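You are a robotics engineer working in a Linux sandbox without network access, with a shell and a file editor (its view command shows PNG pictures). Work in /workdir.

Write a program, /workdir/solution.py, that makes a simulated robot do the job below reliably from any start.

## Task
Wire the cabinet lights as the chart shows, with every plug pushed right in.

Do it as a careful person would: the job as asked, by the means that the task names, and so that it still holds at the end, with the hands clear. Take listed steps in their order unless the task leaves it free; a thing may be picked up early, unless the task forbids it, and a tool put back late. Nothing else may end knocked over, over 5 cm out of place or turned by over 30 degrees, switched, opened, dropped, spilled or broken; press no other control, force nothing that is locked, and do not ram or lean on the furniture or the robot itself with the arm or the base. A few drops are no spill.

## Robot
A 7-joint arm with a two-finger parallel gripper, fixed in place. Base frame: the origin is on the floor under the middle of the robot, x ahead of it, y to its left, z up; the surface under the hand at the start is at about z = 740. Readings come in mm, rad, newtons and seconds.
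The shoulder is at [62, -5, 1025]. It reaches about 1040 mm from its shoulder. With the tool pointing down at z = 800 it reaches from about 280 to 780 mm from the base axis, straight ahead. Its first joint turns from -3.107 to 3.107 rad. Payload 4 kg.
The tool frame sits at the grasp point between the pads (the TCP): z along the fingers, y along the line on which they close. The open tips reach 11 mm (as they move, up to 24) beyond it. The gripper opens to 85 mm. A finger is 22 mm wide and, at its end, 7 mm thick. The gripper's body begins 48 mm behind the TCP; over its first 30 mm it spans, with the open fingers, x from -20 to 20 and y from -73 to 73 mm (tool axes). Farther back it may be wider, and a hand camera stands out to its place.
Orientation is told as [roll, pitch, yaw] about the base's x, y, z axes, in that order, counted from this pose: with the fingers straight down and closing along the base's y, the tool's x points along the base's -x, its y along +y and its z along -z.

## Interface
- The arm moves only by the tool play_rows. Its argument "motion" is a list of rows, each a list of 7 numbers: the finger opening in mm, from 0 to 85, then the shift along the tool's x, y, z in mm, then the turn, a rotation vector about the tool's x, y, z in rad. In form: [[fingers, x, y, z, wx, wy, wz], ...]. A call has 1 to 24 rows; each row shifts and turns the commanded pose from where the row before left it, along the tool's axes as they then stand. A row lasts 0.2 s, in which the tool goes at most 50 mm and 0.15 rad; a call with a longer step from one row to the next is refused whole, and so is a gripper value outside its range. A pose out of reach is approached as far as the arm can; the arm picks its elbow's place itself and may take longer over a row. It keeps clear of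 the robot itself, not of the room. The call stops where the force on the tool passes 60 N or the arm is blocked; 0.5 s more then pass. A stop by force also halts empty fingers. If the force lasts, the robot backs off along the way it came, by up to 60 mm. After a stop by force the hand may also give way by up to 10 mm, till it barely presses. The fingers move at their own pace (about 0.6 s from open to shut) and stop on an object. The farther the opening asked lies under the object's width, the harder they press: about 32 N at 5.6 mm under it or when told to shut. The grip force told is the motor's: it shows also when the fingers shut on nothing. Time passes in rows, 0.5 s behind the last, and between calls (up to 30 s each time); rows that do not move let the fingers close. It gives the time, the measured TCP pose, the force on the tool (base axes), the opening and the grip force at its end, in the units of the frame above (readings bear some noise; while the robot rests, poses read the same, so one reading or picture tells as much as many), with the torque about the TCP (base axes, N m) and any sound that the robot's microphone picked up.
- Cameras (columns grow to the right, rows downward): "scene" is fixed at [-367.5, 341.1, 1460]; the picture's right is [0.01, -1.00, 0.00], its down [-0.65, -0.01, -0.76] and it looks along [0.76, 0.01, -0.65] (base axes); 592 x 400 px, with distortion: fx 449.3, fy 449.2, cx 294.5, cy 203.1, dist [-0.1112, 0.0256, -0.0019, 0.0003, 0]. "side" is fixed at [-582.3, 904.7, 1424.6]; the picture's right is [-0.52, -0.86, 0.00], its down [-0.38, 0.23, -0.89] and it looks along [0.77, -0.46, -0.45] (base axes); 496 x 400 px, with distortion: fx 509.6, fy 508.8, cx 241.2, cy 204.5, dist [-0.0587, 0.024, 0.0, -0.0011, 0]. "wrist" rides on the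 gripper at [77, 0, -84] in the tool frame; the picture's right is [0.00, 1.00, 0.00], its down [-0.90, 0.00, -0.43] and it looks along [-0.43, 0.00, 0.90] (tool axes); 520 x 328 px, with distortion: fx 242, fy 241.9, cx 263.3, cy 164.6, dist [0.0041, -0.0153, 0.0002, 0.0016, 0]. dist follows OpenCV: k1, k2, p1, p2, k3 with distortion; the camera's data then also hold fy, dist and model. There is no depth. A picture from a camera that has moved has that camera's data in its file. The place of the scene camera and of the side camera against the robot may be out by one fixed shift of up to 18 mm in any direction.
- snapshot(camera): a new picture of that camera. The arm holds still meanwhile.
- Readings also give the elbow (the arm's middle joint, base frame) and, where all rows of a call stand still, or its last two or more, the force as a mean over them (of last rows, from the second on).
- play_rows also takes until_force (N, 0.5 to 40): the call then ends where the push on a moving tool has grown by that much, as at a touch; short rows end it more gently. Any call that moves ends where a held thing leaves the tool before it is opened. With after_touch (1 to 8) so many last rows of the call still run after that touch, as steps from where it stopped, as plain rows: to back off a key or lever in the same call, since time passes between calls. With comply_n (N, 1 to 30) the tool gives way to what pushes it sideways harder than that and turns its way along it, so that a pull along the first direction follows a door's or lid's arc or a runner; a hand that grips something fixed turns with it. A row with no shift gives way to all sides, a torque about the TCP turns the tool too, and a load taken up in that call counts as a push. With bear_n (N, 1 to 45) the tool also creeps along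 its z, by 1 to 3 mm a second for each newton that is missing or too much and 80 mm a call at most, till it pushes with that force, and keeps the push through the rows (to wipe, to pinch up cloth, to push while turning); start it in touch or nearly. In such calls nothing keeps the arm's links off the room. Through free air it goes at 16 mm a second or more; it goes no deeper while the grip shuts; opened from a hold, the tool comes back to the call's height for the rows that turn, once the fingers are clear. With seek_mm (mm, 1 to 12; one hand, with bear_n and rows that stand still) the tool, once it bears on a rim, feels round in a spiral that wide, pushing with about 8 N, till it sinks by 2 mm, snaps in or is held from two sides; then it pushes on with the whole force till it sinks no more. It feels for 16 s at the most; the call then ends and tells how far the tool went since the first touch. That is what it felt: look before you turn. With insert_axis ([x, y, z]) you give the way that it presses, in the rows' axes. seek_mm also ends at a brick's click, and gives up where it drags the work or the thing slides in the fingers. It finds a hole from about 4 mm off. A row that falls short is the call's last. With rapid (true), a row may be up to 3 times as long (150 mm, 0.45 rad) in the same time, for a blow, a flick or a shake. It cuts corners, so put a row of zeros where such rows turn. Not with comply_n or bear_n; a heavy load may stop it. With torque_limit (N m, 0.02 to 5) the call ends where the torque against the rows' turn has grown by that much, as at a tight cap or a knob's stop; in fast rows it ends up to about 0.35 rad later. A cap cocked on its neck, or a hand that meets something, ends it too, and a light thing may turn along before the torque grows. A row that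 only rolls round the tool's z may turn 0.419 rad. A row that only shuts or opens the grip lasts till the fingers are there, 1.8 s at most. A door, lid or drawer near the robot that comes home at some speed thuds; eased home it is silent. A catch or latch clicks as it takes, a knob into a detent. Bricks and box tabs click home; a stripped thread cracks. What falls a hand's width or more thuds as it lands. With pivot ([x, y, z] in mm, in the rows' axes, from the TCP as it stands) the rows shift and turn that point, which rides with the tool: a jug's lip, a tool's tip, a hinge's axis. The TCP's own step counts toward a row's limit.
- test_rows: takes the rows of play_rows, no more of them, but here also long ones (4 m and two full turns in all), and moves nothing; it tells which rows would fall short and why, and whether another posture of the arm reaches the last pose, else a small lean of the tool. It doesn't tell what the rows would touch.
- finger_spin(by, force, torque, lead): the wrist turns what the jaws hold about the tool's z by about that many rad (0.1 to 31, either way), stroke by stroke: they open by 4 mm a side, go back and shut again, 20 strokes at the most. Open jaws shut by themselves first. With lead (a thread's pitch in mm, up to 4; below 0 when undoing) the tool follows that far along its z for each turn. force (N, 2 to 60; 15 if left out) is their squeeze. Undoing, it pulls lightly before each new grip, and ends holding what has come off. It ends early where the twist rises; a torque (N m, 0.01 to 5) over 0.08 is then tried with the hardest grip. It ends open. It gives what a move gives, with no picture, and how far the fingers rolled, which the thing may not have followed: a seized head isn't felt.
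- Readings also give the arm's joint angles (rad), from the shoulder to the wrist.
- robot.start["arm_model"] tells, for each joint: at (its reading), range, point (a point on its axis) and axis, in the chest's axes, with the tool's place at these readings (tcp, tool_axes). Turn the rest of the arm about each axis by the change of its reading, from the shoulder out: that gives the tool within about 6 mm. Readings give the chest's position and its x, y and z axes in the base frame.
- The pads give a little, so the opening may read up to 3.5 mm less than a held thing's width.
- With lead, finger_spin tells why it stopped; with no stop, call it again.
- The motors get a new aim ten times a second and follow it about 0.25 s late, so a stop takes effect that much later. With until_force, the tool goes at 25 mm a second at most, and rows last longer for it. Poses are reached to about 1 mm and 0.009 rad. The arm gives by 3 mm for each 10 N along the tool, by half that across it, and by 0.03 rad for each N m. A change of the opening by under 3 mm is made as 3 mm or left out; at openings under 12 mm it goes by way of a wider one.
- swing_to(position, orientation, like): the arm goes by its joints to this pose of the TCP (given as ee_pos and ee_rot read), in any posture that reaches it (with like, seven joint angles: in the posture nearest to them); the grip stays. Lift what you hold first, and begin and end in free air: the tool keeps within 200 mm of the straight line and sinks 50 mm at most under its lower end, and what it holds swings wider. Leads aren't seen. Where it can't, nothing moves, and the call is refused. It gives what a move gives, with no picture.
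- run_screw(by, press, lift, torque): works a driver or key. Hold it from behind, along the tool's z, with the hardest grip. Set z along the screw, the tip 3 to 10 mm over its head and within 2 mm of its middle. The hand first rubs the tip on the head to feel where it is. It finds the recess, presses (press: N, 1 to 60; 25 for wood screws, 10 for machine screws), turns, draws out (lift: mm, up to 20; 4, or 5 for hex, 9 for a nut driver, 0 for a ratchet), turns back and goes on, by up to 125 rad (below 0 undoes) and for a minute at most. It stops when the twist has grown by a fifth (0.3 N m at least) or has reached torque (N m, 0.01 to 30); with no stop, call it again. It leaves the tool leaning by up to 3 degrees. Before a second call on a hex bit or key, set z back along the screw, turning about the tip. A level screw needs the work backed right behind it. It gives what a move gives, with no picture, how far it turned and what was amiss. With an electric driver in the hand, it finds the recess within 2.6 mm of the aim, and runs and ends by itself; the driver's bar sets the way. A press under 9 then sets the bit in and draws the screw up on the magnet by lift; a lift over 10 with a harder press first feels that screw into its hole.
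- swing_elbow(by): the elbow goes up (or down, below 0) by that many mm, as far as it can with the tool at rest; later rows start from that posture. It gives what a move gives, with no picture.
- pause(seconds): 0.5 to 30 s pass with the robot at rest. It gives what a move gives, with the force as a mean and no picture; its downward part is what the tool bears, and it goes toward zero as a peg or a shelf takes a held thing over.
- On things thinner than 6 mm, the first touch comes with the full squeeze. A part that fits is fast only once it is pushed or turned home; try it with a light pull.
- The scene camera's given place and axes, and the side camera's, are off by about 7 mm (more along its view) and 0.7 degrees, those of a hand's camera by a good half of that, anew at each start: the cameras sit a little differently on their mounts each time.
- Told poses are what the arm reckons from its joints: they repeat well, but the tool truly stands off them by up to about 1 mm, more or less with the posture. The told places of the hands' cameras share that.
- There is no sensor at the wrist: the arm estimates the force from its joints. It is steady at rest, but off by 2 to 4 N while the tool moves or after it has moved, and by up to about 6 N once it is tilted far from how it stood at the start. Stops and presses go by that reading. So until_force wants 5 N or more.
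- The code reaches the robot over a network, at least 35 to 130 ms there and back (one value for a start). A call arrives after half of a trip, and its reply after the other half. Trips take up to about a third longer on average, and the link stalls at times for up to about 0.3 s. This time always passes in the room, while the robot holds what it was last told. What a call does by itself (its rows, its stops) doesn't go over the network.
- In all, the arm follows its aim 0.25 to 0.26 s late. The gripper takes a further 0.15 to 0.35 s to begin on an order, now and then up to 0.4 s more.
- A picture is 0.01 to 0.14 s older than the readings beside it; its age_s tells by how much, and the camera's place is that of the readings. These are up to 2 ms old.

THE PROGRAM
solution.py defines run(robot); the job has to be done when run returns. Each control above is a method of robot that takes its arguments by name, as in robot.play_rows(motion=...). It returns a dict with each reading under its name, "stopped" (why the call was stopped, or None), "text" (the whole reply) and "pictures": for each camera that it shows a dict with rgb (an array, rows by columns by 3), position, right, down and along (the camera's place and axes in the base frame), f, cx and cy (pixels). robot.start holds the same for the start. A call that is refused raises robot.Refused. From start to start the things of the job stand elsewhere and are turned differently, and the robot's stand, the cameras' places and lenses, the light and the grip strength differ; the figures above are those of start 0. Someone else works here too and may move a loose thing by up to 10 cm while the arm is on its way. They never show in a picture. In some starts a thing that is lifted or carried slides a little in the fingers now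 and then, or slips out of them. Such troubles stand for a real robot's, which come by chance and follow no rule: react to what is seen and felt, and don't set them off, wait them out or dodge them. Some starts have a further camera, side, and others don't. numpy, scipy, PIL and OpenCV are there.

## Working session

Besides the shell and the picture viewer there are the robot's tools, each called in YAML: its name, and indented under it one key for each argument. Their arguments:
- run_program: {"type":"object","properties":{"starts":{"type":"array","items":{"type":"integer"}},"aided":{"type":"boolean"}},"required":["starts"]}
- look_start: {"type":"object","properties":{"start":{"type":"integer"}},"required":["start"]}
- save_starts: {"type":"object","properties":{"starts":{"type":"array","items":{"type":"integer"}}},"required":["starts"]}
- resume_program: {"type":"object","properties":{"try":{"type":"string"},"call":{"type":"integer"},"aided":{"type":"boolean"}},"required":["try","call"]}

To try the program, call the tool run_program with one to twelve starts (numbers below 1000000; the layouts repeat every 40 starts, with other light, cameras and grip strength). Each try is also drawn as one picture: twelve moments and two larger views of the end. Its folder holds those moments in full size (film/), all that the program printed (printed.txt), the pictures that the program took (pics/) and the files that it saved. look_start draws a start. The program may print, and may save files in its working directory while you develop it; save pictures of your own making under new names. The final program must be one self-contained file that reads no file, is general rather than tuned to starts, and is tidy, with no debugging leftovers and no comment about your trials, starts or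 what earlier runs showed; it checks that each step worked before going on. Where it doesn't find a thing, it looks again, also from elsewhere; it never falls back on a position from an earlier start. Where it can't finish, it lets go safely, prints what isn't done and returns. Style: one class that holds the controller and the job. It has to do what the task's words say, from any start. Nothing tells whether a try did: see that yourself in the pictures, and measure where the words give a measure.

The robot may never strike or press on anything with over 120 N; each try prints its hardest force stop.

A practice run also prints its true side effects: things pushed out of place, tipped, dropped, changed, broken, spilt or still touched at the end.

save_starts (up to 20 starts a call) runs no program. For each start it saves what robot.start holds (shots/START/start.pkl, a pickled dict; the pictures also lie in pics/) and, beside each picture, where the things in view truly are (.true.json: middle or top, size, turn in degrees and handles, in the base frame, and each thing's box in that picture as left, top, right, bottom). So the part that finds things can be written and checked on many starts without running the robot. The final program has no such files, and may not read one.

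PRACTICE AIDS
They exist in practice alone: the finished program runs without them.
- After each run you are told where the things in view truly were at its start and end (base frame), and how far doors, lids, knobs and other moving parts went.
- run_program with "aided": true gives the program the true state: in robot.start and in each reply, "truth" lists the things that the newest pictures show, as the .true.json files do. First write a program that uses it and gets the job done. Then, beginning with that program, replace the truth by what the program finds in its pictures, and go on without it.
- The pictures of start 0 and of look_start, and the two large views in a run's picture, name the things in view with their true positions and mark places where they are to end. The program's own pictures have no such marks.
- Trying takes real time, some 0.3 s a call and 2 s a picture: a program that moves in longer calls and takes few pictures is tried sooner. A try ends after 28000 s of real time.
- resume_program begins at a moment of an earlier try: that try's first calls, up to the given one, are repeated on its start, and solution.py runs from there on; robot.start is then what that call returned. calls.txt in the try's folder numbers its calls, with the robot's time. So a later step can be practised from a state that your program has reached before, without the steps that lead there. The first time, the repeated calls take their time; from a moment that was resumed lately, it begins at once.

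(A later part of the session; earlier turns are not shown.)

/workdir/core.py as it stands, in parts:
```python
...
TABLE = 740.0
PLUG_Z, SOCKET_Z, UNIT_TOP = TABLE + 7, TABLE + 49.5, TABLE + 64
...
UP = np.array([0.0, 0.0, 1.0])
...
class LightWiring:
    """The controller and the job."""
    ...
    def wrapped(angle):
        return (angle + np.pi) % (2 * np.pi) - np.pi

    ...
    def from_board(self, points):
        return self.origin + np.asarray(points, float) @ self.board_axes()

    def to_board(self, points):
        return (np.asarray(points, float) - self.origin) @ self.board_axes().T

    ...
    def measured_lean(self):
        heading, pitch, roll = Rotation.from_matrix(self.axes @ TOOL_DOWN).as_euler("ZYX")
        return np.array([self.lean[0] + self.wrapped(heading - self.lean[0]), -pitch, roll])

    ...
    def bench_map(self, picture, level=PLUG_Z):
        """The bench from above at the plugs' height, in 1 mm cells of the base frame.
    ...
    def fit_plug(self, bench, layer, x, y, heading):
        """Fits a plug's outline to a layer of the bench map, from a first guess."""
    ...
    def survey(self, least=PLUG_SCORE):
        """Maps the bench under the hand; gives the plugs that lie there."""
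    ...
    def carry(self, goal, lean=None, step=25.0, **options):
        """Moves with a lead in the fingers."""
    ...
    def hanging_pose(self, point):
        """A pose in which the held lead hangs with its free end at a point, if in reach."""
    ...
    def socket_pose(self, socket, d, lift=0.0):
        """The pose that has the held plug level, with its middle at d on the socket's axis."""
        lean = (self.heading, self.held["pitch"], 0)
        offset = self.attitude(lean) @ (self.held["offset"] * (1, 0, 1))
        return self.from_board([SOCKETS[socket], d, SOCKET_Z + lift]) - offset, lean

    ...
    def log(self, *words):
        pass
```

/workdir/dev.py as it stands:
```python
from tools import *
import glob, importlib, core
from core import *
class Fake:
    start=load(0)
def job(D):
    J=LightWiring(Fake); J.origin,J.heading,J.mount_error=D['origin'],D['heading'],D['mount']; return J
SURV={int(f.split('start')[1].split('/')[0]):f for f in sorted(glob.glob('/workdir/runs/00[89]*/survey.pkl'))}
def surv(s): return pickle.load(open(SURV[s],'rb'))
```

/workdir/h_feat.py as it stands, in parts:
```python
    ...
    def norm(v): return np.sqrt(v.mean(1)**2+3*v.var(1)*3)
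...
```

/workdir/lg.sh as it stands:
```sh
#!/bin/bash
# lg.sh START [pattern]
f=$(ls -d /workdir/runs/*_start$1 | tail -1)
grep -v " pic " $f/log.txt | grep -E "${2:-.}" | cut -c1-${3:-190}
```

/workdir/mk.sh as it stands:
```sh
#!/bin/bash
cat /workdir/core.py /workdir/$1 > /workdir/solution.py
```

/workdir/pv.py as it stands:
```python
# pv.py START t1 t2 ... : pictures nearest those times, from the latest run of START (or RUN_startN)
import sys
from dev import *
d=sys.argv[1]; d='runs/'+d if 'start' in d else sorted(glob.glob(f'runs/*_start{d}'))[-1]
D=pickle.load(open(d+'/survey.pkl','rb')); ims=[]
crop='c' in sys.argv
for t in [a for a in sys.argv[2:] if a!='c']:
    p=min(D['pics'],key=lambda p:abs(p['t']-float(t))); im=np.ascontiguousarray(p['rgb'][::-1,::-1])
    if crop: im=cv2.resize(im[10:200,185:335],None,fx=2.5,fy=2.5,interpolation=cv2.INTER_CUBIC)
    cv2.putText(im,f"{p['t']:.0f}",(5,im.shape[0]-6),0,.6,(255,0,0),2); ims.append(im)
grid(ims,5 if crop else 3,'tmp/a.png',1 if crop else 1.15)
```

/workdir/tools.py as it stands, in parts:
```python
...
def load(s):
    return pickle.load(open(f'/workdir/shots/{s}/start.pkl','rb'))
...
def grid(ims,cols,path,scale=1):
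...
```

```bash
cd /workdir && ./lg.sh 63 "survey|grasp|spot|put_down|MISH|note|push|hold" 190 | awk '$1>90 && $1<190';./lg.sh 63 "survey|grasp|spot|put_down|MISH|note|push|hold" 190 | awk '$1>420'; echo;  ./lg.sh 14 "survey|grasp|spot|put_down|MISH|note|push|hold|post|gap" 200 | awk '$1>110 && $1<560' | cut -c1-170; python pv.py 56 458 468 472 && cp tmp/a.png tmp/a0.png && python pv.py 52 c 392 397 410 421 429 && python -c "
from tools import *
a=np.array(Image.open('tmp/a0.png'));b=np.array(Image.open('tmp/a.png'));grid([a,b],1,'tmp/a.png')"
```

```text
95 survey [240. -84. 896.] [('b', 217.0, -92.0, -51, 0.96), ('w', 569.0, 58.0, -27, 0.76)]
99 survey [213. -94. 842.] [('b', 217.0, -92.0, -52, 1.0)]
99 grasp black [217. -92. 747.] [6.16 0.   0.  ] 30 38.6 -0.54
110 hold [-4.4  0.4 21. ] 0.0 -> -3.75 21.0 0.0 -4.1 14.0
115 push sensor IN 0 snap [-0.   1.2 -0.5] [ 0. -3.  2.] 14.0 [ 0.8  1.1 -0.8  1.1 -2.4 -1.2 -0.8]
122 survey [550.  79. 972.] [('w', 568.0, 57.0, -22, 0.95), ('w', 609.0, 40.0, -23, 0.94), ('g', 469.0, 214.0, 10, 0.96), ('w', 669.0, 168.0, 11, 0.94), ('g', 513.0, 223.0, 10, 0.94), ('w', 
126 survey [473. 202. 844.] [('g', 512.0, 223.0, 9, 0.94), ('g', 468.0, 215.0, 11, 0.94)]
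126 grasp grey [468. 215. 747.] [0.97 0.4  0.  ] 30 10.5 1.71
154 spot [327. -85. 747.]
164 put_down [ 88. -85. 854.] True None None 14.0 [-1. -2.  1.]
174 survey [ 88. -88. 915.] [('g', 90.0, -74.0, 1, 0.97), ('g', 322.0, -94.0, -58, 0.74)]
178 survey [325. -89. 916.] [('g', 318.0, -94.0, -54, 0.94), ('w', 569.0, 59.0, -25, 0.87), ('w', 610.0, 42.0, -26, 0.81), ('g', 84.0, -72.0, 1, 0.54)]
180 survey [318. -64. 936.] [('g', 318.0, -95.0, -54, 0.94), ('w', 609.0, 40.0, -25, 0.81), ('w', 569.0, 58.0, -26, 0.81), ('g', 86.0, -74.0, -1, 0.63)]
185 survey [314. -96. 842.] [('g', 319.0, -95.0, -56, 0.92)]
185 grasp grey [319. -95. 747.] [6.1 0.  0. ] 30 39.8 -0.38
422 survey [627. 125. 972.] [('w', 669.0, 168.0, 12, 0.96), ('w', 712.0, 179.0, 13, 0.95)]
426 survey [671. 153. 846.] [('w', 668.0, 169.0, 13, 0.97), ('w', 711.0, 179.0, 12, 0.93)]
426 grasp white [668. 169. 747.] [ 7.29  0.5  -0.1 ] 30 11.4 2.08
453 spot [517. -85. 747.]
461 put_down [235. -84. 857.] True None None 14.3 [0. 0. 2.]
469 survey [234. -88. 916.] [('w', 499.0, -85.0, -63, 0.91), ('w', 237.0, -72.0, 12, 0.93)]
474 survey [517. -88. 917.] [('w', 496.0, -85.0, -62, 0.94)]
476 survey [497. -55. 936.] [('w', 496.0, -85.0, -60, 0.95), ('w', 230.0, -72.0, -14, 0.63)]
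481 survey [493. -88. 842.] [('w', 497.0, -86.0, -61, 0.95)]
481 grasp white [497. -86. 747.] [6. 0. 0.] 30 48.1 -0.45
507 spot [417. -70. 747.]
519 hold [-4.2 -0.2 20.4] 0.0 -> -4.0 20.5 0.0 -7.7 14.0
525 push splitter 3 0 snap [-0.   1.3 -0.8] [ 1. -1. -1.] 14.0 [ 0.5  1.  -0.8  1.3 -2.4 -1.1 -0.6]
530 survey [416. -67. 895.] [('w', 316.0, -120.0, -76, 0.84)]
535 survey [ 311. -120.  842.] [('w', 318.0, -120.0, -75, 0.81)]
535 grasp white [ 318. -120.  747.] [5.77 0.   0.  ] 30 31.9 0.02
544 note None stopped in row 3: the held thing left the tool; the commande [ 313. -120.  836.] [-0.  2. -2.]
544 MISHAP the lead couldn't be carried on (stopped in row 3: the held thing left the tool; the commanded pose is now the measured one)
544 put_down [ 313. -120.  836.] True stopped in row 3: the held thing left the tool; the commanded pose is now the measured one None 14.3 [-0.  2. -2.]
555 survey [313. -83. 896.] [('w', 319.0, -70.0, -29, 0.91)]
559 survey [316. -75. 842.] [('w', 318.0, -73.0, -26, 0.8)]
559 grasp white [318. -73. 747.] [6.62 0.   0.  ] 23 4.2 0.84
570 hold [-4.   0.8 20.1] 0.0 -> -7.5 19.0 0.08 -7.7 14.0
575 push light 3 0 snap [-0.1  1.4 -1.7] [-0.  0. -1.] 14.0 [ 0.1  1.  -0.8  1.4 -2.3 -1.  -0.3]

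114 survey [562. 115. 956.] [('w', 552.0, 181.0, -27, 0.97), ('w', 591.0, 161.0, -27, 0.97), ('g', 434.0, 150.0, -5, 0.92), ('w', 669.0, 125.0, 3, 0.91), ('w', 713.0, 128
117 survey [434. 184. 876.] [('w', 552.0, 181.0, -28, 0.96), ('w', 591.0, 161.0, -29, 0.92), ('g', 390.0, 154.0, -7, 0.78), ('g', 434.0, 150.0, -5, 0.74), ('g', 332.0, 35
120 survey [389. 151. 842.] [('g', 435.0, 151.0, -6, 0.92), ('w', 593.0, 162.0, -29, 0.9), ('w', 553.0, 181.0, -29, 0.87), ('g', 391.0, 154.0, -5, 0.77)]
120 grasp grey [391. 154. 747.] [0.69 0.   0.  ] 30 11.0 0.89
132 note None stopped in row 1: the force on the tool changed by as much a [390. 150. 862.] [ 0.  0. -2.]
132 MISHAP the lead couldn't be carried on (stopped in row 1: the force on the tool changed by as much as was asked; the commanded pose now lies on the row's line, as far
132 put_down [390. 150. 862.] True stopped in row 1: the force on the tool changed by as much as was asked; the commanded pose now lies on the row's line, as far along as
150 survey [390. -88. 916.] [('g', 379.0, -65.0, 38, 0.73)]
153 survey [435. 180. 936.] [('w', 552.0, 181.0, -28, 0.96), ('w', 592.0, 161.0, -28, 0.94), ('w', 669.0, 125.0, 3, 0.86), ('w', 713.0, 127.0, 4, 0.84), ('g', 397.0, 130.
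156 survey [380. -35. 936.] [('w', 669.0, 125.0, 1, 0.89), ('g', 379.0, -66.0, 39, 0.79)]
160 survey [382. -69. 842.] [('g', 378.0, -65.0, 38, 0.46)]
160 grasp grey [378. -65. 747.] [7.73 0.   0.  ] 30 18.8 0.97
180 note None stopped in row 9: the force on the tool changed by as much a [ 390.  -39. 1045.] [  5.   2. -10.]
180 MISHAP the lead couldn't be carried on (stopped in row 9: the force on the tool changed by as much as was asked; the commanded pose now lies on the row's line, as far
180 put_down [ 390.  -39. 1045.] True stopped in row 9: the force on the tool changed by as much as was asked; the commanded pose now lies on the row's line, as far along
196 survey [390. -93. 916.] [('g', 387.0, -72.0, -3, 0.52)]
199 survey [436. 181. 936.] [('w', 552.0, 181.0, -28, 0.96), ('w', 591.0, 161.0, -28, 0.94), ('w', 712.0, 127.0, 3, 0.86), ('w', 668.0, 124.0, 3, 0.84)]
202 survey [200. -86. 956.] []
207 survey [518. -64. 956.] [('w', 552.0, 182.0, -26, 0.93), ('w', 592.0, 162.0, -27, 0.92)]
212 survey [-110.  -67.  956.] [('w', -171.0, 202.0, 21, 0.92), ('w', -212.0, 184.0, 24, 0.91), ('w', -91.0, 282.0, -146, 0.56)]
219 survey [738.  68. 957.] [('w', 668.0, 125.0, 5, 0.96), ('w', 712.0, 129.0, 4, 0.96), ('w', 591.0, 162.0, -26, 0.91), ('w', 552.0, 182.0, -26, 0.89), ('g', 445.0, 122.
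223 survey [447. 156. 876.] [('w', 553.0, 182.0, -28, 0.97), ('w', 592.0, 162.0, -28, 0.92), ('w', 669.0, 125.0, 3, 0.86)]
226 survey [514. 106. 915.] [('w', 552.0, 182.0, -27, 0.98), ('w', 669.0, 125.0, 3, 0.93), ('w', 591.0, 161.0, -27, 0.95), ('w', 713.0, 128.0, 2, 0.87)]
230 survey [525.  24. 840.] [('w', 592.0, 162.0, -29, 0.93)]
230 MISHAP the lead doesn't lie as it was seen
230 put_down [525.  24. 840.] False None None 56.2 [ 0. -1.  1.]
234 survey [436. 181. 935.] [('w', 552.0, 181.0, -28, 0.96), ('w', 591.0, 161.0, -28, 0.95), ('w', 713.0, 128.0, 3, 0.86), ('w', 668.0, 125.0, 3, 0.83)]
238 survey [101. 166. 957.] [('w', -216.0, 183.0, 27, 0.79), ('w', -175.0, 201.0, 26, 0.77)]
241 survey [340. 164. 956.] [('w', 554.0, 181.0, -29, 0.92), ('w', 593.0, 161.0, -29, 0.89)]
246 survey [-245.   21.  969.] [('w', -171.0, 201.0, 21, 0.95), ('w', -212.0, 183.0, 22, 0.96)]
250 survey [-90. 113. 956.] [('w', -213.0, 184.0, 24, 0.96), ('w', -172.0, 200.0, 22, 0.94)]
255 survey [560. 114. 956.] [('w', 552.0, 181.0, -26, 0.97), ('w', 591.0, 161.0, -27, 0.96), ('w', 668.0, 124.0, 3, 0.94), ('w', 712.0, 128.0, 3, 0.91), ('g', 513.0, 7.0,
260 survey [200. -85. 955.] [('g', 391.0, -72.0, 1, 0.48)]
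265 survey [519. -65. 957.] [('w', 592.0, 162.0, -27, 0.95), ('w', 552.0, 181.0, -26, 0.92)]
270 survey [-109.  -66.  955.] [('w', -172.0, 202.0, 21, 0.91), ('w', -212.0, 184.0, 23, 0.92)]
277 survey [738.  68. 960.] [('w', 668.0, 124.0, 5, 0.97), ('w', 712.0, 128.0, 4, 0.95), ('w', 551.0, 181.0, -25, 0.91), ('w', 591.0, 161.0, -26, 0.89)]
284 survey [101. 178. 916.] [('w', -173.0, 201.0, 25, 0.66)]
289 survey [-133.  102.  839.] [('w', -172.0, 201.0, 21, 0.93)]
289 MISHAP the lead doesn't lie as it was seen
289 put_down [-133.  102.  839.] False None None 56.2 [-1.  0. -2.]
296 survey [435. 182. 937.] [('w', 552.0, 181.0, -28, 0.95), ('w', 592.0, 161.0, -28, 0.93), ('w', 669.0, 124.0, 3, 0.87), ('w', 713.0, 127.0, 3, 0.78)]
298 survey [340. 165. 957.] [('w', 553.0, 181.0, -29, 0.94), ('w', 592.0, 161.0, -29, 0.91)]
304 survey [-246.   20.  968.] [('w', -212.0, 185.0, 21, 0.98), ('w', -171.0, 201.0, 21, 0.97)]
307 survey [-92. 114. 956.] [('w', -212.0, 183.0, 23, 0.96), ('w', -172.0, 201.0, 23, 0.95)]
312 survey [561. 115. 958.] [('w', 552.0, 181.0, -27, 0.97), ('w', 591.0, 161.0, -27, 0.97), ('w', 668.0, 124.0, 3, 0.91), ('w', 712.0, 127.0, 2, 0.89)]
317 survey [200. -85. 956.] []
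321 survey [520. -66. 956.] [('w', 592.0, 161.0, -27, 0.93), ('w', 552.0, 181.0, -26, 0.92)]
327 survey [-110.  -65.  956.] [('w', -212.0, 184.0, 23, 0.93), ('w', -172.0, 202.0, 21, 0.91)]
334 survey [738.  67. 959.] [('w', 667.0, 124.0, 5, 0.96), ('w', 712.0, 127.0, 4, 0.94), ('w', 591.0, 161.0, -25, 0.91), ('w', 551.0, 181.0, -25, 0.9)]
339 survey [100. 165. 957.] [('w', -173.0, 200.0, 25, 0.78), ('w', -215.0, 184.0, 27, 0.75)]
343 survey [339. 177. 915.] [('w', 553.0, 181.0, -29, 0.91), ('w', 592.0, 161.0, -29, 0.89)]
350 survey [480. 115. 838.] [('g', 453.0, 120.0, -105, 0.62)]
350 grasp None [493. 110. 742.] [1.92 0.   0.  ] 16 18.4 1.21
363 note None stopped in row 2: the force on the tool changed by as much a [490. 110. 794.] [ 1. -1. -1.]
363 MISHAP the lead couldn't be carried on (stopped in row 2: the force on the tool changed by as much as was asked; the commanded pose now lies on the row's line, as far
363 put_down [490. 110. 794.] True stopped in row 2: the force on the tool changed by as much as was asked; the commanded pose now lies on the row's line, as far along as
380 survey [489. -89. 916.] [('g', 477.0, -48.0, 46, 0.96), ('w', 552.0, 182.0, -26, 0.93), ('w', 592.0, 163.0, -27, 0.93), ('g', 401.0, -90.0, -157, 0.72)]
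382 survey [477. -17. 936.] [('g', 476.0, -49.0, 47, 0.94), ('w', 552.0, 181.0, -27, 0.94), ('w', 712.0, 127.0, 2, 0.87), ('g', 401.0, -92.0, -157, 0.71)]
386 survey [478. -52. 841.] [('w', 592.0, 164.0, 154, 0.98), ('g', 475.0, -47.0, 46, 0.95)]
386 grasp grey [475. -47. 747.] [7.88 0.   0.  ] 30 43.9 -0.44
412 spot [267. -85. 747.]
424 hold [-3.9  0.3 20.5] 0.0 -> -1.75 20.5 0.0 -6.7 14.1
429 push sensor OUT 0 snap [ 0.2  1.1 -0.4] [ 2. -5.  0.] 14.1 [ 0.8  0.8 -0.7  1.8 -2.5 -0.9 -1. ]
435 survey [267. -83. 896.] []
437 survey [166. -83. 896.] [('g', 163.0, -102.0, -128, 0.72)]
440 survey [358. -82. 896.] []
443 survey [ 67. -82. 895.] [('g', 165.0, -102.0, -130, 0.67)]
447 survey [162. -99. 842.] [('g', 160.0, -101.0, -128, 0.55)]
447 grasp grey [ 160. -101.  747.] [7.98 0.   0.  ] 30 42.7 1.73
455 put_down [157. -99. 838.] True None None 14.1 [-1. -1. -3.]
467 survey [158. -81. 896.] [('g', 157.0, -86.0, -110, 0.73)]
470 survey [ 57. -82. 896.] [('g', 159.0, -87.0, -111, 0.79)]
474 survey [155. -86. 841.] [('g', 155.0, -87.0, -109, 0.7)]
474 grasp grey [155. -87. 747.] [8.31 0.   0.  ] 30 27.1 1.49
482 put_down [151. -85. 838.] True None None 14.1 [ 0. -1. -2.]
494 survey [151. -82. 895.] [('g', 152.0, -85.0, -108, 0.69)]
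497 survey [ 51. -83. 896.] [('g', 154.0, -85.0, -109, 0.74), ('g', 44.0, -135.0, -54, 0.59), ('g', 56.0, -127.0, 122, 0.48)]
500 survey [241. -82. 896.] [('g', 150.0, -84.0, -108, 0.6)]
504 survey [-49. -82. 897.] [('w', -172.0, 203.0, -157, 0.95), ('g', 155.0, -84.0, -107, 0.66)]
514 note pop None [ 86. -69. 810.] [ 1.  2. -1.]
532 spot [327. -85. 747.]
544 hold [-3.6 -0.3 19.4] 0.0 -> -4.75 19.0 0.0 -6.5 14.1
550 push sensor OUT 0 snap [0.1 1.1 0.1] [ 2. -4. -0.] 14.1 [ 0.8  0.8 -0.7  1.8 -2.5 -0.9 -1. ]
555 survey [327. -84. 896.] []
558 survey [227. -83. 896.] [('g', 213.0, -99.0, -124, 0.69)]
```

View /workdir/tmp/a.png

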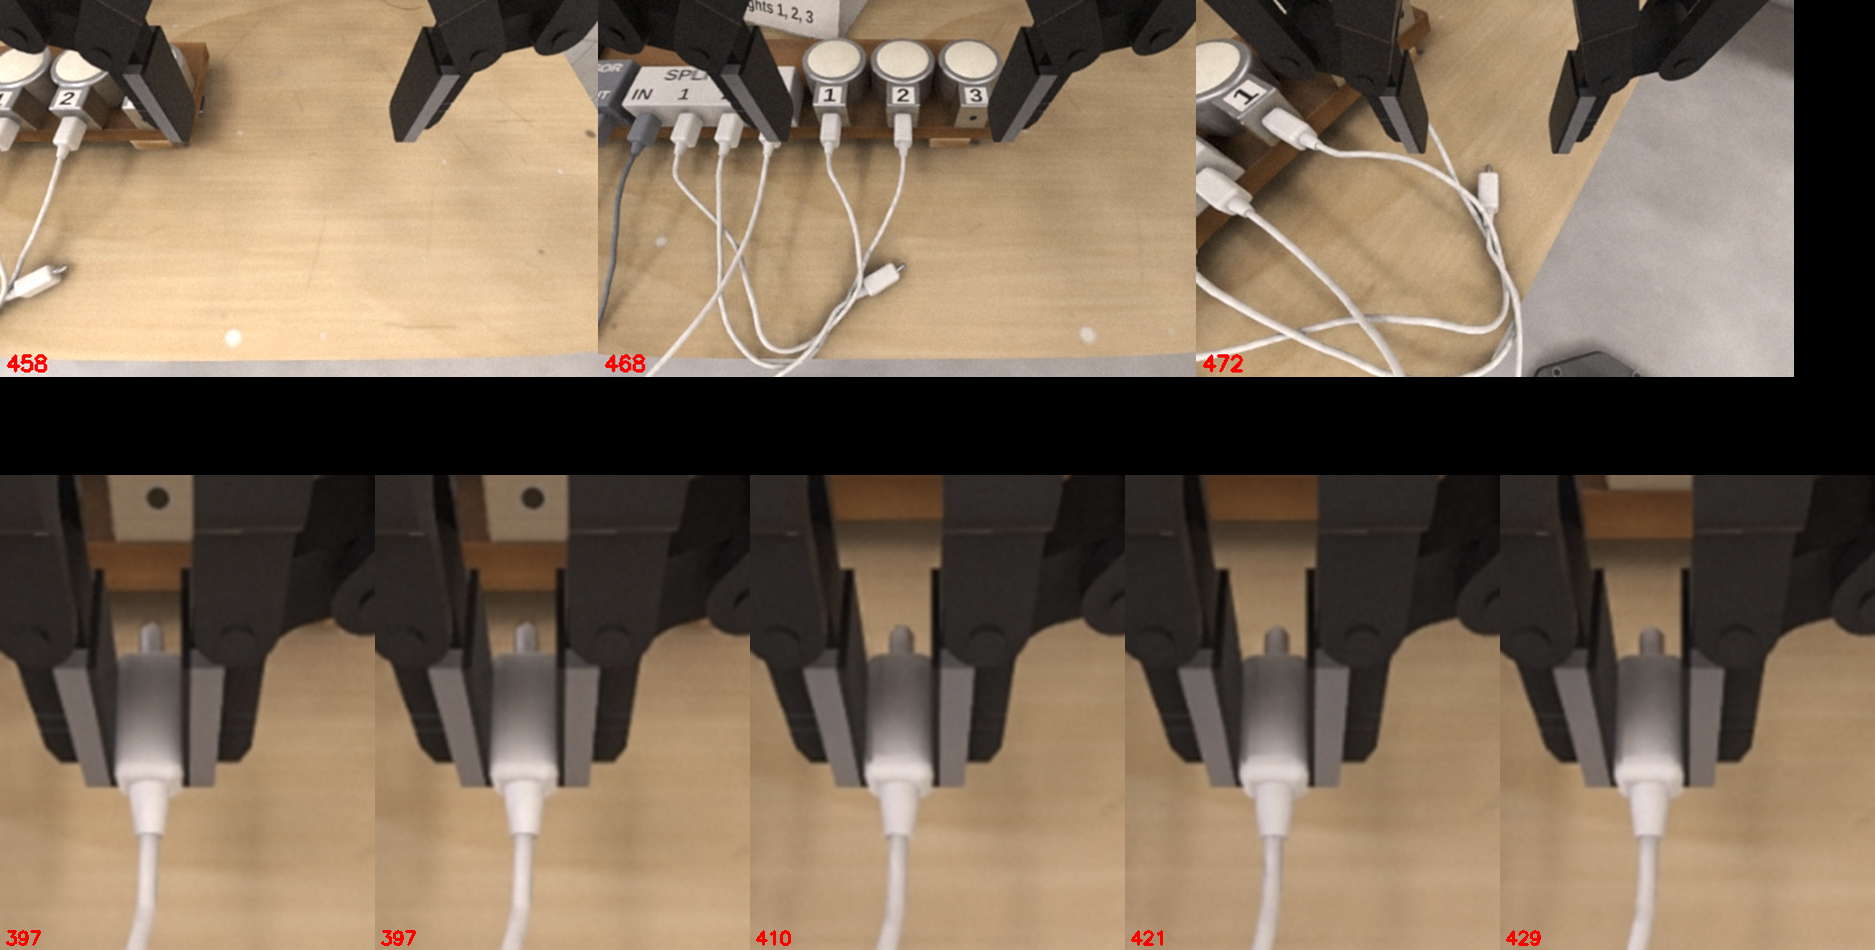

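```bash
cd /workdir && cat > st2.py <<'E'
import glob,re,sys,numpy as np,collections
for run in sys.argv[1:]:
  R=collections.defaultdict(list)
  for f in sorted(glob.glob(f'runs/{run}_start*/log.txt')):
    spot=None;sock=None;seen=set()
    for l in open(f):
        w=l.split()
        if w[1]=='spot': spot=[float(x) for x in re.findall(r'-?\d+\.?\d*',l[l.index('['):])][:2]; sock=None
        if w[1]=='push' and spot and 'snap' in l: sock=' '.join(w[2:4])
        if w[1]=='survey' and sock and spot:
            P=[p for p in eval(l[l.index(']')+1:]) if p[2]<-20 and p[0]==('b' if 'driver' in sock else 'g' if 'sensor' in sock else 'w') and p[4]>.6]
            if P:
                p=min(P,key=lambda p:np.hypot(p[1]-spot[0],p[2]-spot[1]))
                if sock not in seen: R[sock].append((int(spot[0]),int(p[1]-spot[0]),int(p[2]))); seen.add(sock)
                spot=None
  for k,v in R.items(): print(run,k,' '.join(f'{a}:{b},{c}' for a,b,c in v))
E
python st2.py 017 019 020; python - <<'E'
from dev import *
D=pickle.load(open('runs/020_start56/survey.pkl','rb')); J=job(D)
p=min(D['pics'],key=lambda p:abs(p['t']-472)); J.plugged=p['plugged']; b=J.bench_map(p)
at=J.from_board([326,-130,747]); r=J.fit_plug(b,'pale',at[0],at[1],J.heading-1.05); print(r, r and J.to_board(r['at']))
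c=(at[:2]-b['corner']).astype(int); sl=np.s_[c[1]-50:c[1]+50,c[0]-50:c[0]+50]
grid([(np.clip(b[k][sl],0,1)*255).astype(np.uint8) for k in ('pale','dark','seen','light')],4,'tmp/a.png',3)
E
```

```text
017 driver OUT 240:-11,-92 240:-17,-104 240:-53,-59 240:-12,-93 240:-15,-104 240:-17,-91
017 sensor OUT 327:-8,-89 327:-16,-87 327:-5,-92 307:-7,-97 327:-15,-88 327:-5,-91
017 splitter 1 405:-49,-74 405:19,-96 405:-38,-98 405:-8,-88 405:-39,-107 405:-13,-81
017 splitter 2 441:-17,-82 501:-17,-92 441:-8,-79 461:-14,-82 481:-21,-93 461:-44,-85
017 splitter 3 537:-27,-91 457:-26,-51 497:-18,-71 537:-5,-69 477:-13,-85
019 driver OUT 240:-11,-89 240:-18,-107 240:4,-95 240:-19,-90 240:-13,-102 240:-35,-94 240:-14,-104 240:-9,-92 240:-43,-94 240:-7,-88 240:-23,-90 240:-16,-95
019 sensor OUT 327:-8,-89 327:-7,-100 327:-14,-80 347:-85,-93 327:63,-39 327:-9,-92 327:-6,-90 327:-6,-95 327:-13,-85 387:-12,-80 327:-3,-86 327:-8,-94
019 splitter 1 405:-44,-74 405:-41,-98 405:-45,-99 425:-9,-80 465:-20,-80 405:-39,-109 405:-39,-109 405:-12,-90 405:-14,-88 445:-9,-88 405:-45,-95 405:-14,-89
019 splitter 2 441:-12,-90 501:15,-90 441:-19,-81 481:-17,-78 501:-41,-99 441:-39,-104 501:-28,-92 461:-9,-84 461:-13,-82 501:-44,-90 441:-20,-85 461:-16,-81
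019 splitter 3 537:-141,-90 517:-137,-119 497:-17,-85 537:-5,-83 537:-21,-97 477:-13,-87 497:-36,-101 477:-39,-105 517:-11,-101 537:-22,-81 497:-22,-86 477:-38,-102
020 driver OUT 240:-8,-90 240:-3,-107 240:-26,-92 240:2,-95 240:-18,-91 240:-9,-91 240:3,-88 240:-15,-104 240:-33,-97 240:-19,-89 240:-23,-92 240:-10,-91
020 sensor OUT 327:-9,-89 267:-104,-102 327:-12,-95 327:-6,-96 327:-6,-93 327:-8,-87 327:-9,-90 327:-18,-86 327:-7,-93 327:-5,-93 387:-32,-105 327:-8,-82
020 splitter 1 405:-46,-74 405:-13,-78 405:-9,-86 405:-44,-87 405:-36,-105 405:-45,-82 405:170,-43 385:-6,-93 405:-21,-83 385:-10,-89 425:-14,-83 405:-15,-88
020 splitter 2 441:-10,-88 461:-11,-79 501:-159,-100 421:-15,-86 441:-14,-82 441:7,-115 441:-7,-90 461:-17,-82 441:-10,-95 441:-15,-81 481:-43,-102 461:-39,-89
020 splitter 3 537:-38,-97 517:-12,-99 517:-191,-143 477:-41,-90 537:-214,-131 517:-40,-88 477:-9,-88 537:-92,-95 497:-4,-89 497:-40,-99 417:-101,-120 497:-16,-83
{'at': array([450.34462758, 177.08284973, 747.        ]), 'heading': np.float64(-0.241486939442252), 'score': np.float32(0.8247312), 'light': np.float32(0.37565753), 'misfit': np.float64(0.11025593238960096), 'colour': 'white'} [ 327.43428687 -130.21310099  747.        ]
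```

View /workdir/tmp/a.png

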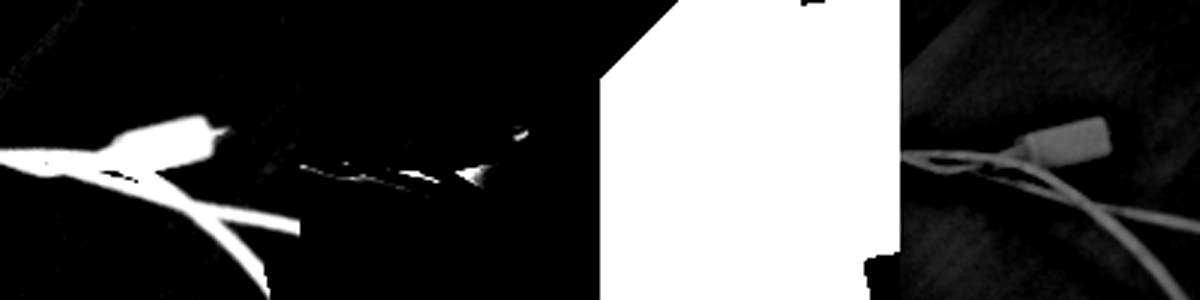

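```bash
cd /workdir && ./lg.sh 14 "survey|grasp|spot|put_down|MISH|note|push|hold|post|gap" 200 | awk '$1>556 && $1<680' | cut -c1-170; ./lg.sh 14 "post|gap|push" 200 | awk '$1>800'; grep swing runs/020_start14/calls.txt; python pv.py 14 150 160 196 223 350 380 467 558 600
```

```text
558 survey [227. -83. 896.] [('g', 213.0, -99.0, -124, 0.69)]
561 survey [416. -82. 897.] [('g', 204.0, -97.0, -117, 0.51)]
564 survey [126. -83. 895.] [('g', 215.0, -99.0, -126, 0.85)]
569 survey [212. -97. 842.] [('g', 212.0, -99.0, -123, 0.64)]
569 grasp grey [212. -99. 747.] [8.07 0.   0.  ] 30 39.3 1.29
577 put_down [208. -97. 837.] True None None 14.1 [-0.  1. -2.]
589 survey [208. -83. 896.] [('g', 208.0, -86.0, -99, 0.79)]
594 survey [205. -86. 842.] [('g', 210.0, -88.0, -97, 0.78)]
594 grasp grey [210. -88. 747.] [5.38 0.   0.  ] 30 30.3 -0.08
607 hold [-3.9 -0.4 19.7] 0.0 -> -3.5 18.5 0.08 -7.3 14.1
612 push splitter IN 0 snap [ 0.2  1.4 -0.3] [ 0. -3. -2.] 14.1 [ 0.6  0.8 -0.8  1.9 -2.3 -0.8 -1.1]
619 survey [550. 199. 943.] [('w', 552.0, 181.0, -27, 0.97), ('w', 592.0, 161.0, -27, 0.94), ('w', 669.0, 124.0, 4, 0.9), ('w', 713.0, 127.0, 3, 0.86)]
622 survey [551. 177. 844.] [('w', 592.0, 161.0, -28, 0.97), ('w', 552.0, 181.0, -27, 0.98), ('w', 669.0, 125.0, 3, 0.88), ('w', 713.0, 128.0, 3, 0.81)]
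622 grasp white [552. 181. 747.] [0.31 0.   0.  ] 30 10.8 0.22
649 spot [405. -85. 747.]
660 hold [-3.7 -0.3 20.9] 0.0 -> -4.5 21.0 0.0 -8.1 14.1
666 push splitter 1 0 snap [ 0.3  1.9 -1.1] [ 1. -2. -1.] 14.1 [ 0.5  0.8 -0.8  1.9 -2.4 -0.8 -0.9]
671 survey [405. -83. 897.] [('w', 392.0, -78.0, -65, 0.96)]
675 survey [388. -80. 842.] [('w', 393.0, -78.0, -65, 0.98)]
675 grasp white [393. -78. 747.] [5.93 0.   0.  ] 30 22.5 -0.47
831 push splitter 3 0 snap [0.3 0.7 0.2] [ 1. -2. -1.] 14.1 [ 1.3  0.5  0.6  2.3 -1.1  0.3 -2.2]
838 posture [0.81, 0.567, 0.932, 1.847, -0.543, 0.998, -2.004] None [-0.  0. -0.]
841 posture [0.806, 0.574, 0.935, 1.838, -0.541, 1.012, -2.004] None [-0. -1.  0.]
876 push light 3 0 snap [ 0.1  1.9 -0.8] [-1. -1. -2.] 14.1 [ 0.   0.8 -0.7  1.8 -2.5 -0.8 -0.3]
883 gap sensor OUT 0.0 0.009 1.0 471
883 gap sensor IN -0.5 0.018 1.0 469
883 gap driver OUT -1.0 0.019 0.99 497
885 gap splitter 2 0.25 0.007 1.0 476
885 gap splitter IN -0.25 0.121 1.0 446
885 gap splitter 3 0.0 0.009 1.0 448
885 gap splitter 1 0.25 0.009 1.0 473
886 gap light 2 0.75 0.011 1.0 479
886 gap light 1 0.25 0.011 1.0 480
886 gap light 3 0.25 0.006 1.0 480
1 14.4 s swing_to
395 854.6 s swing_to
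```

View /workdir/tmp/a.png

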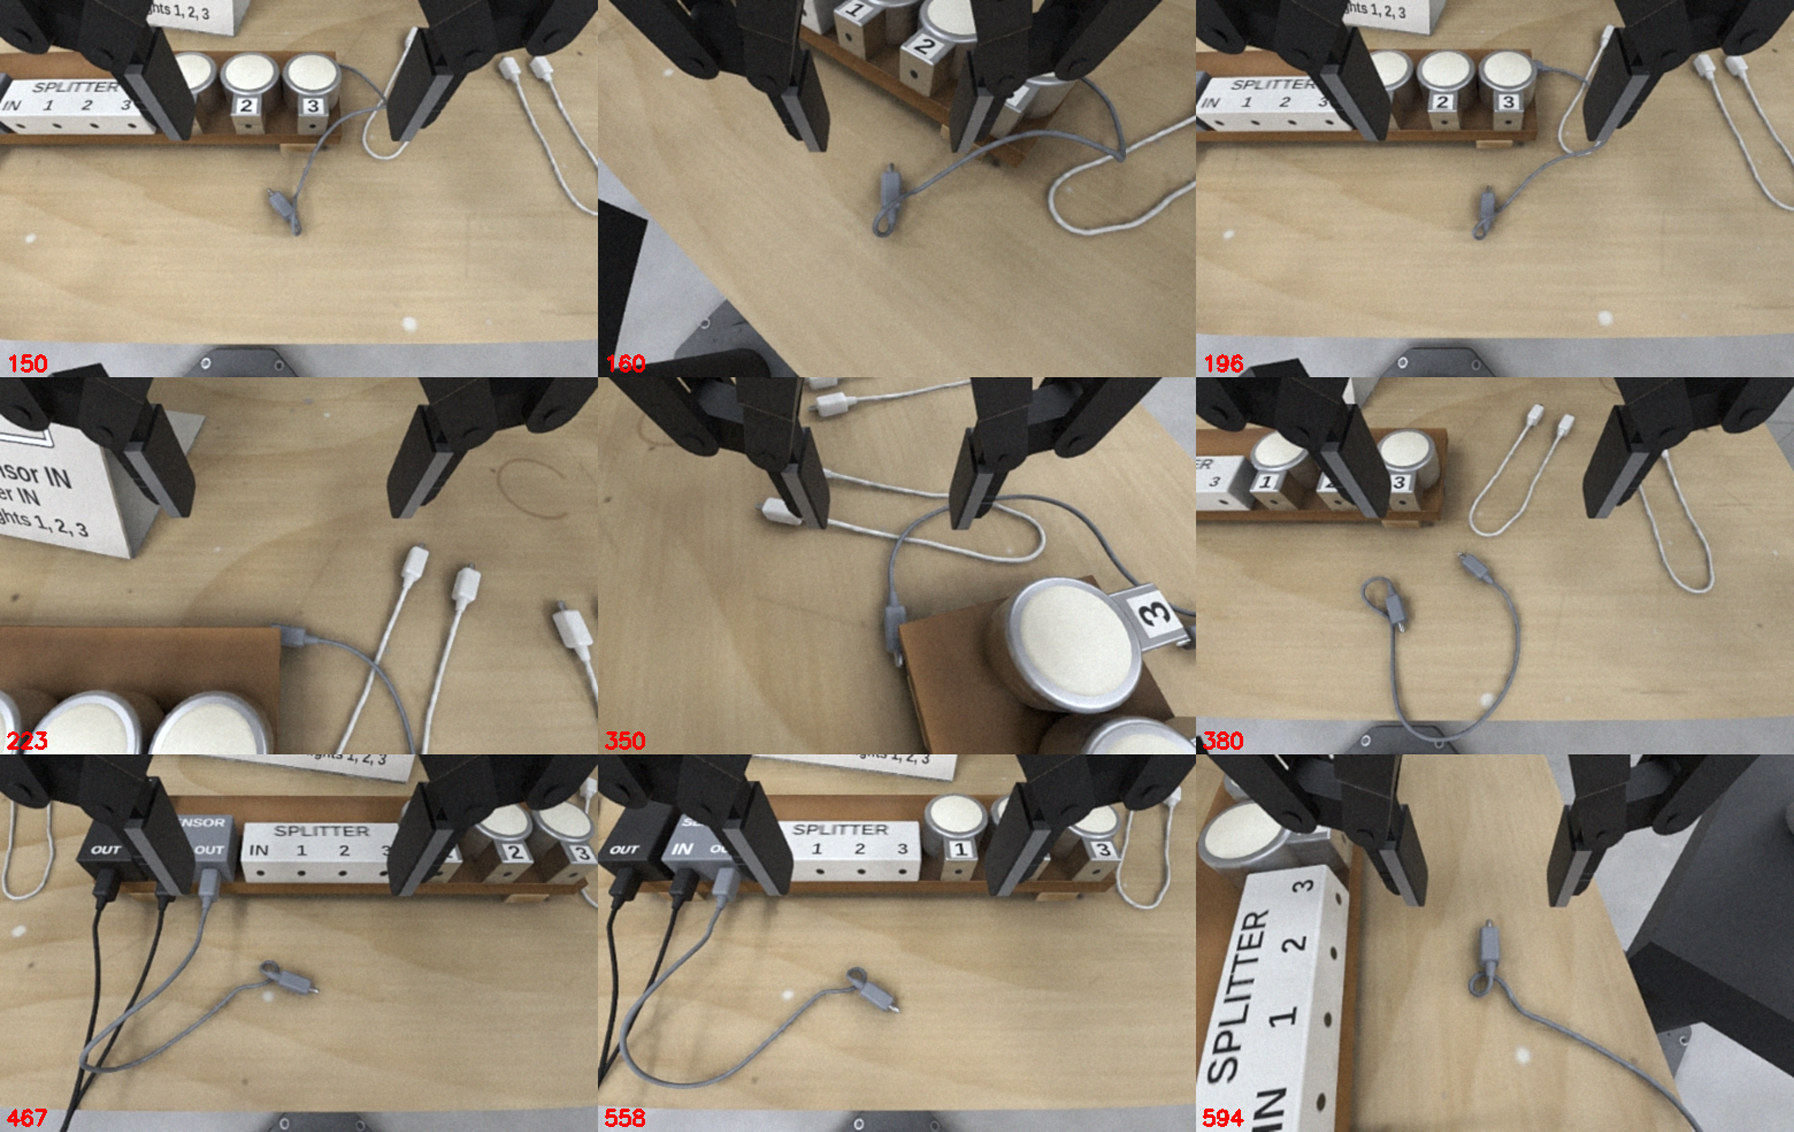

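```bash
cd /workdir && awk '$2>425 && $2<460' runs/020_start56/calls.txt; cat > t_drag.py <<'E'

import pickle
np.set_printoptions(suppress=True, linewidth=200, legacy='1.25')
def run(robot):
    J=LightWiring(robot); J.origin,J.heading,J.mount_error=np.array(ORIGIN),HEADING,np.array(MOUNT)
    J.lean=J.measured_lean(); J.opening=0; J.held=dict(width=14,pitch=0.,offset=np.array([-4,0,20.]))
    def tell(tag):
        r=robot.snapshot(camera='scene'); P=[J.to_board(t['centre']).round().tolist()+[t['yaw'],t['tilt']] for t in r['truth'] if t['name']=='white light plug']
        print(tag,J.to_board(J.tcp).round(),[p for p in P if p[1]<-22 and np.linalg.norm(np.array(p[:3])-J.to_board(J.tcp))>30])
    tell('start')
    spot=J.from_board([537,-85,PLUG_Z])
    J.carry(*J.hanging_pose(spot + 48 * UP), step=20); tell('hang')
    J.carry(*J.hanging_pose(spot + 5 * UP), step=5); tell('touch')
    a,l0=J.aim.copy(),J.lean.copy(); b=J.from_board([237,END_D,TABLE+115]); l1=np.array([l0[0]+J.wrapped(J.heading-l0[0]),0,0])
    for t in (.25,.5,.75,1):
        J.carry(a+t*(b-a),l0+t*(l1-l0)); tell(t)
    J.carry(*J.socket_pose('splitter 3',-85,6),step=15); tell('measure')
    J.carry(*J.socket_pose('splitter 3',-35,0),step=12); tell('near')
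E
python - <<'E'
import pickle
D=pickle.load(open('/workdir/runs/020_start56/survey.pkl','rb'))
open('/workdir/t_drag.py','a').write(f"ORIGIN,HEADING,MOUNT={D['origin'].tolist()},{float(D['heading'])},{D['mount'].tolist()}\nEND_D=-85\n")
E
./mk.sh t_drag.py
```

```text
200 436.6 s play_rows
201 437.9 s play_rows
202 440.3 s play_rows
203 444.6 s play_rows
204 445.4 s play_rows
205 446.6 s play_rows
206 446.6 s snapshot
207 448.2 s play_rows
208 452.0 s play_rows
209 453.2 s play_rows
210 454.3 s play_rows
211 455.1 s play_rows
212 458.0 s play_rows
213 458.1 s snapshot
```

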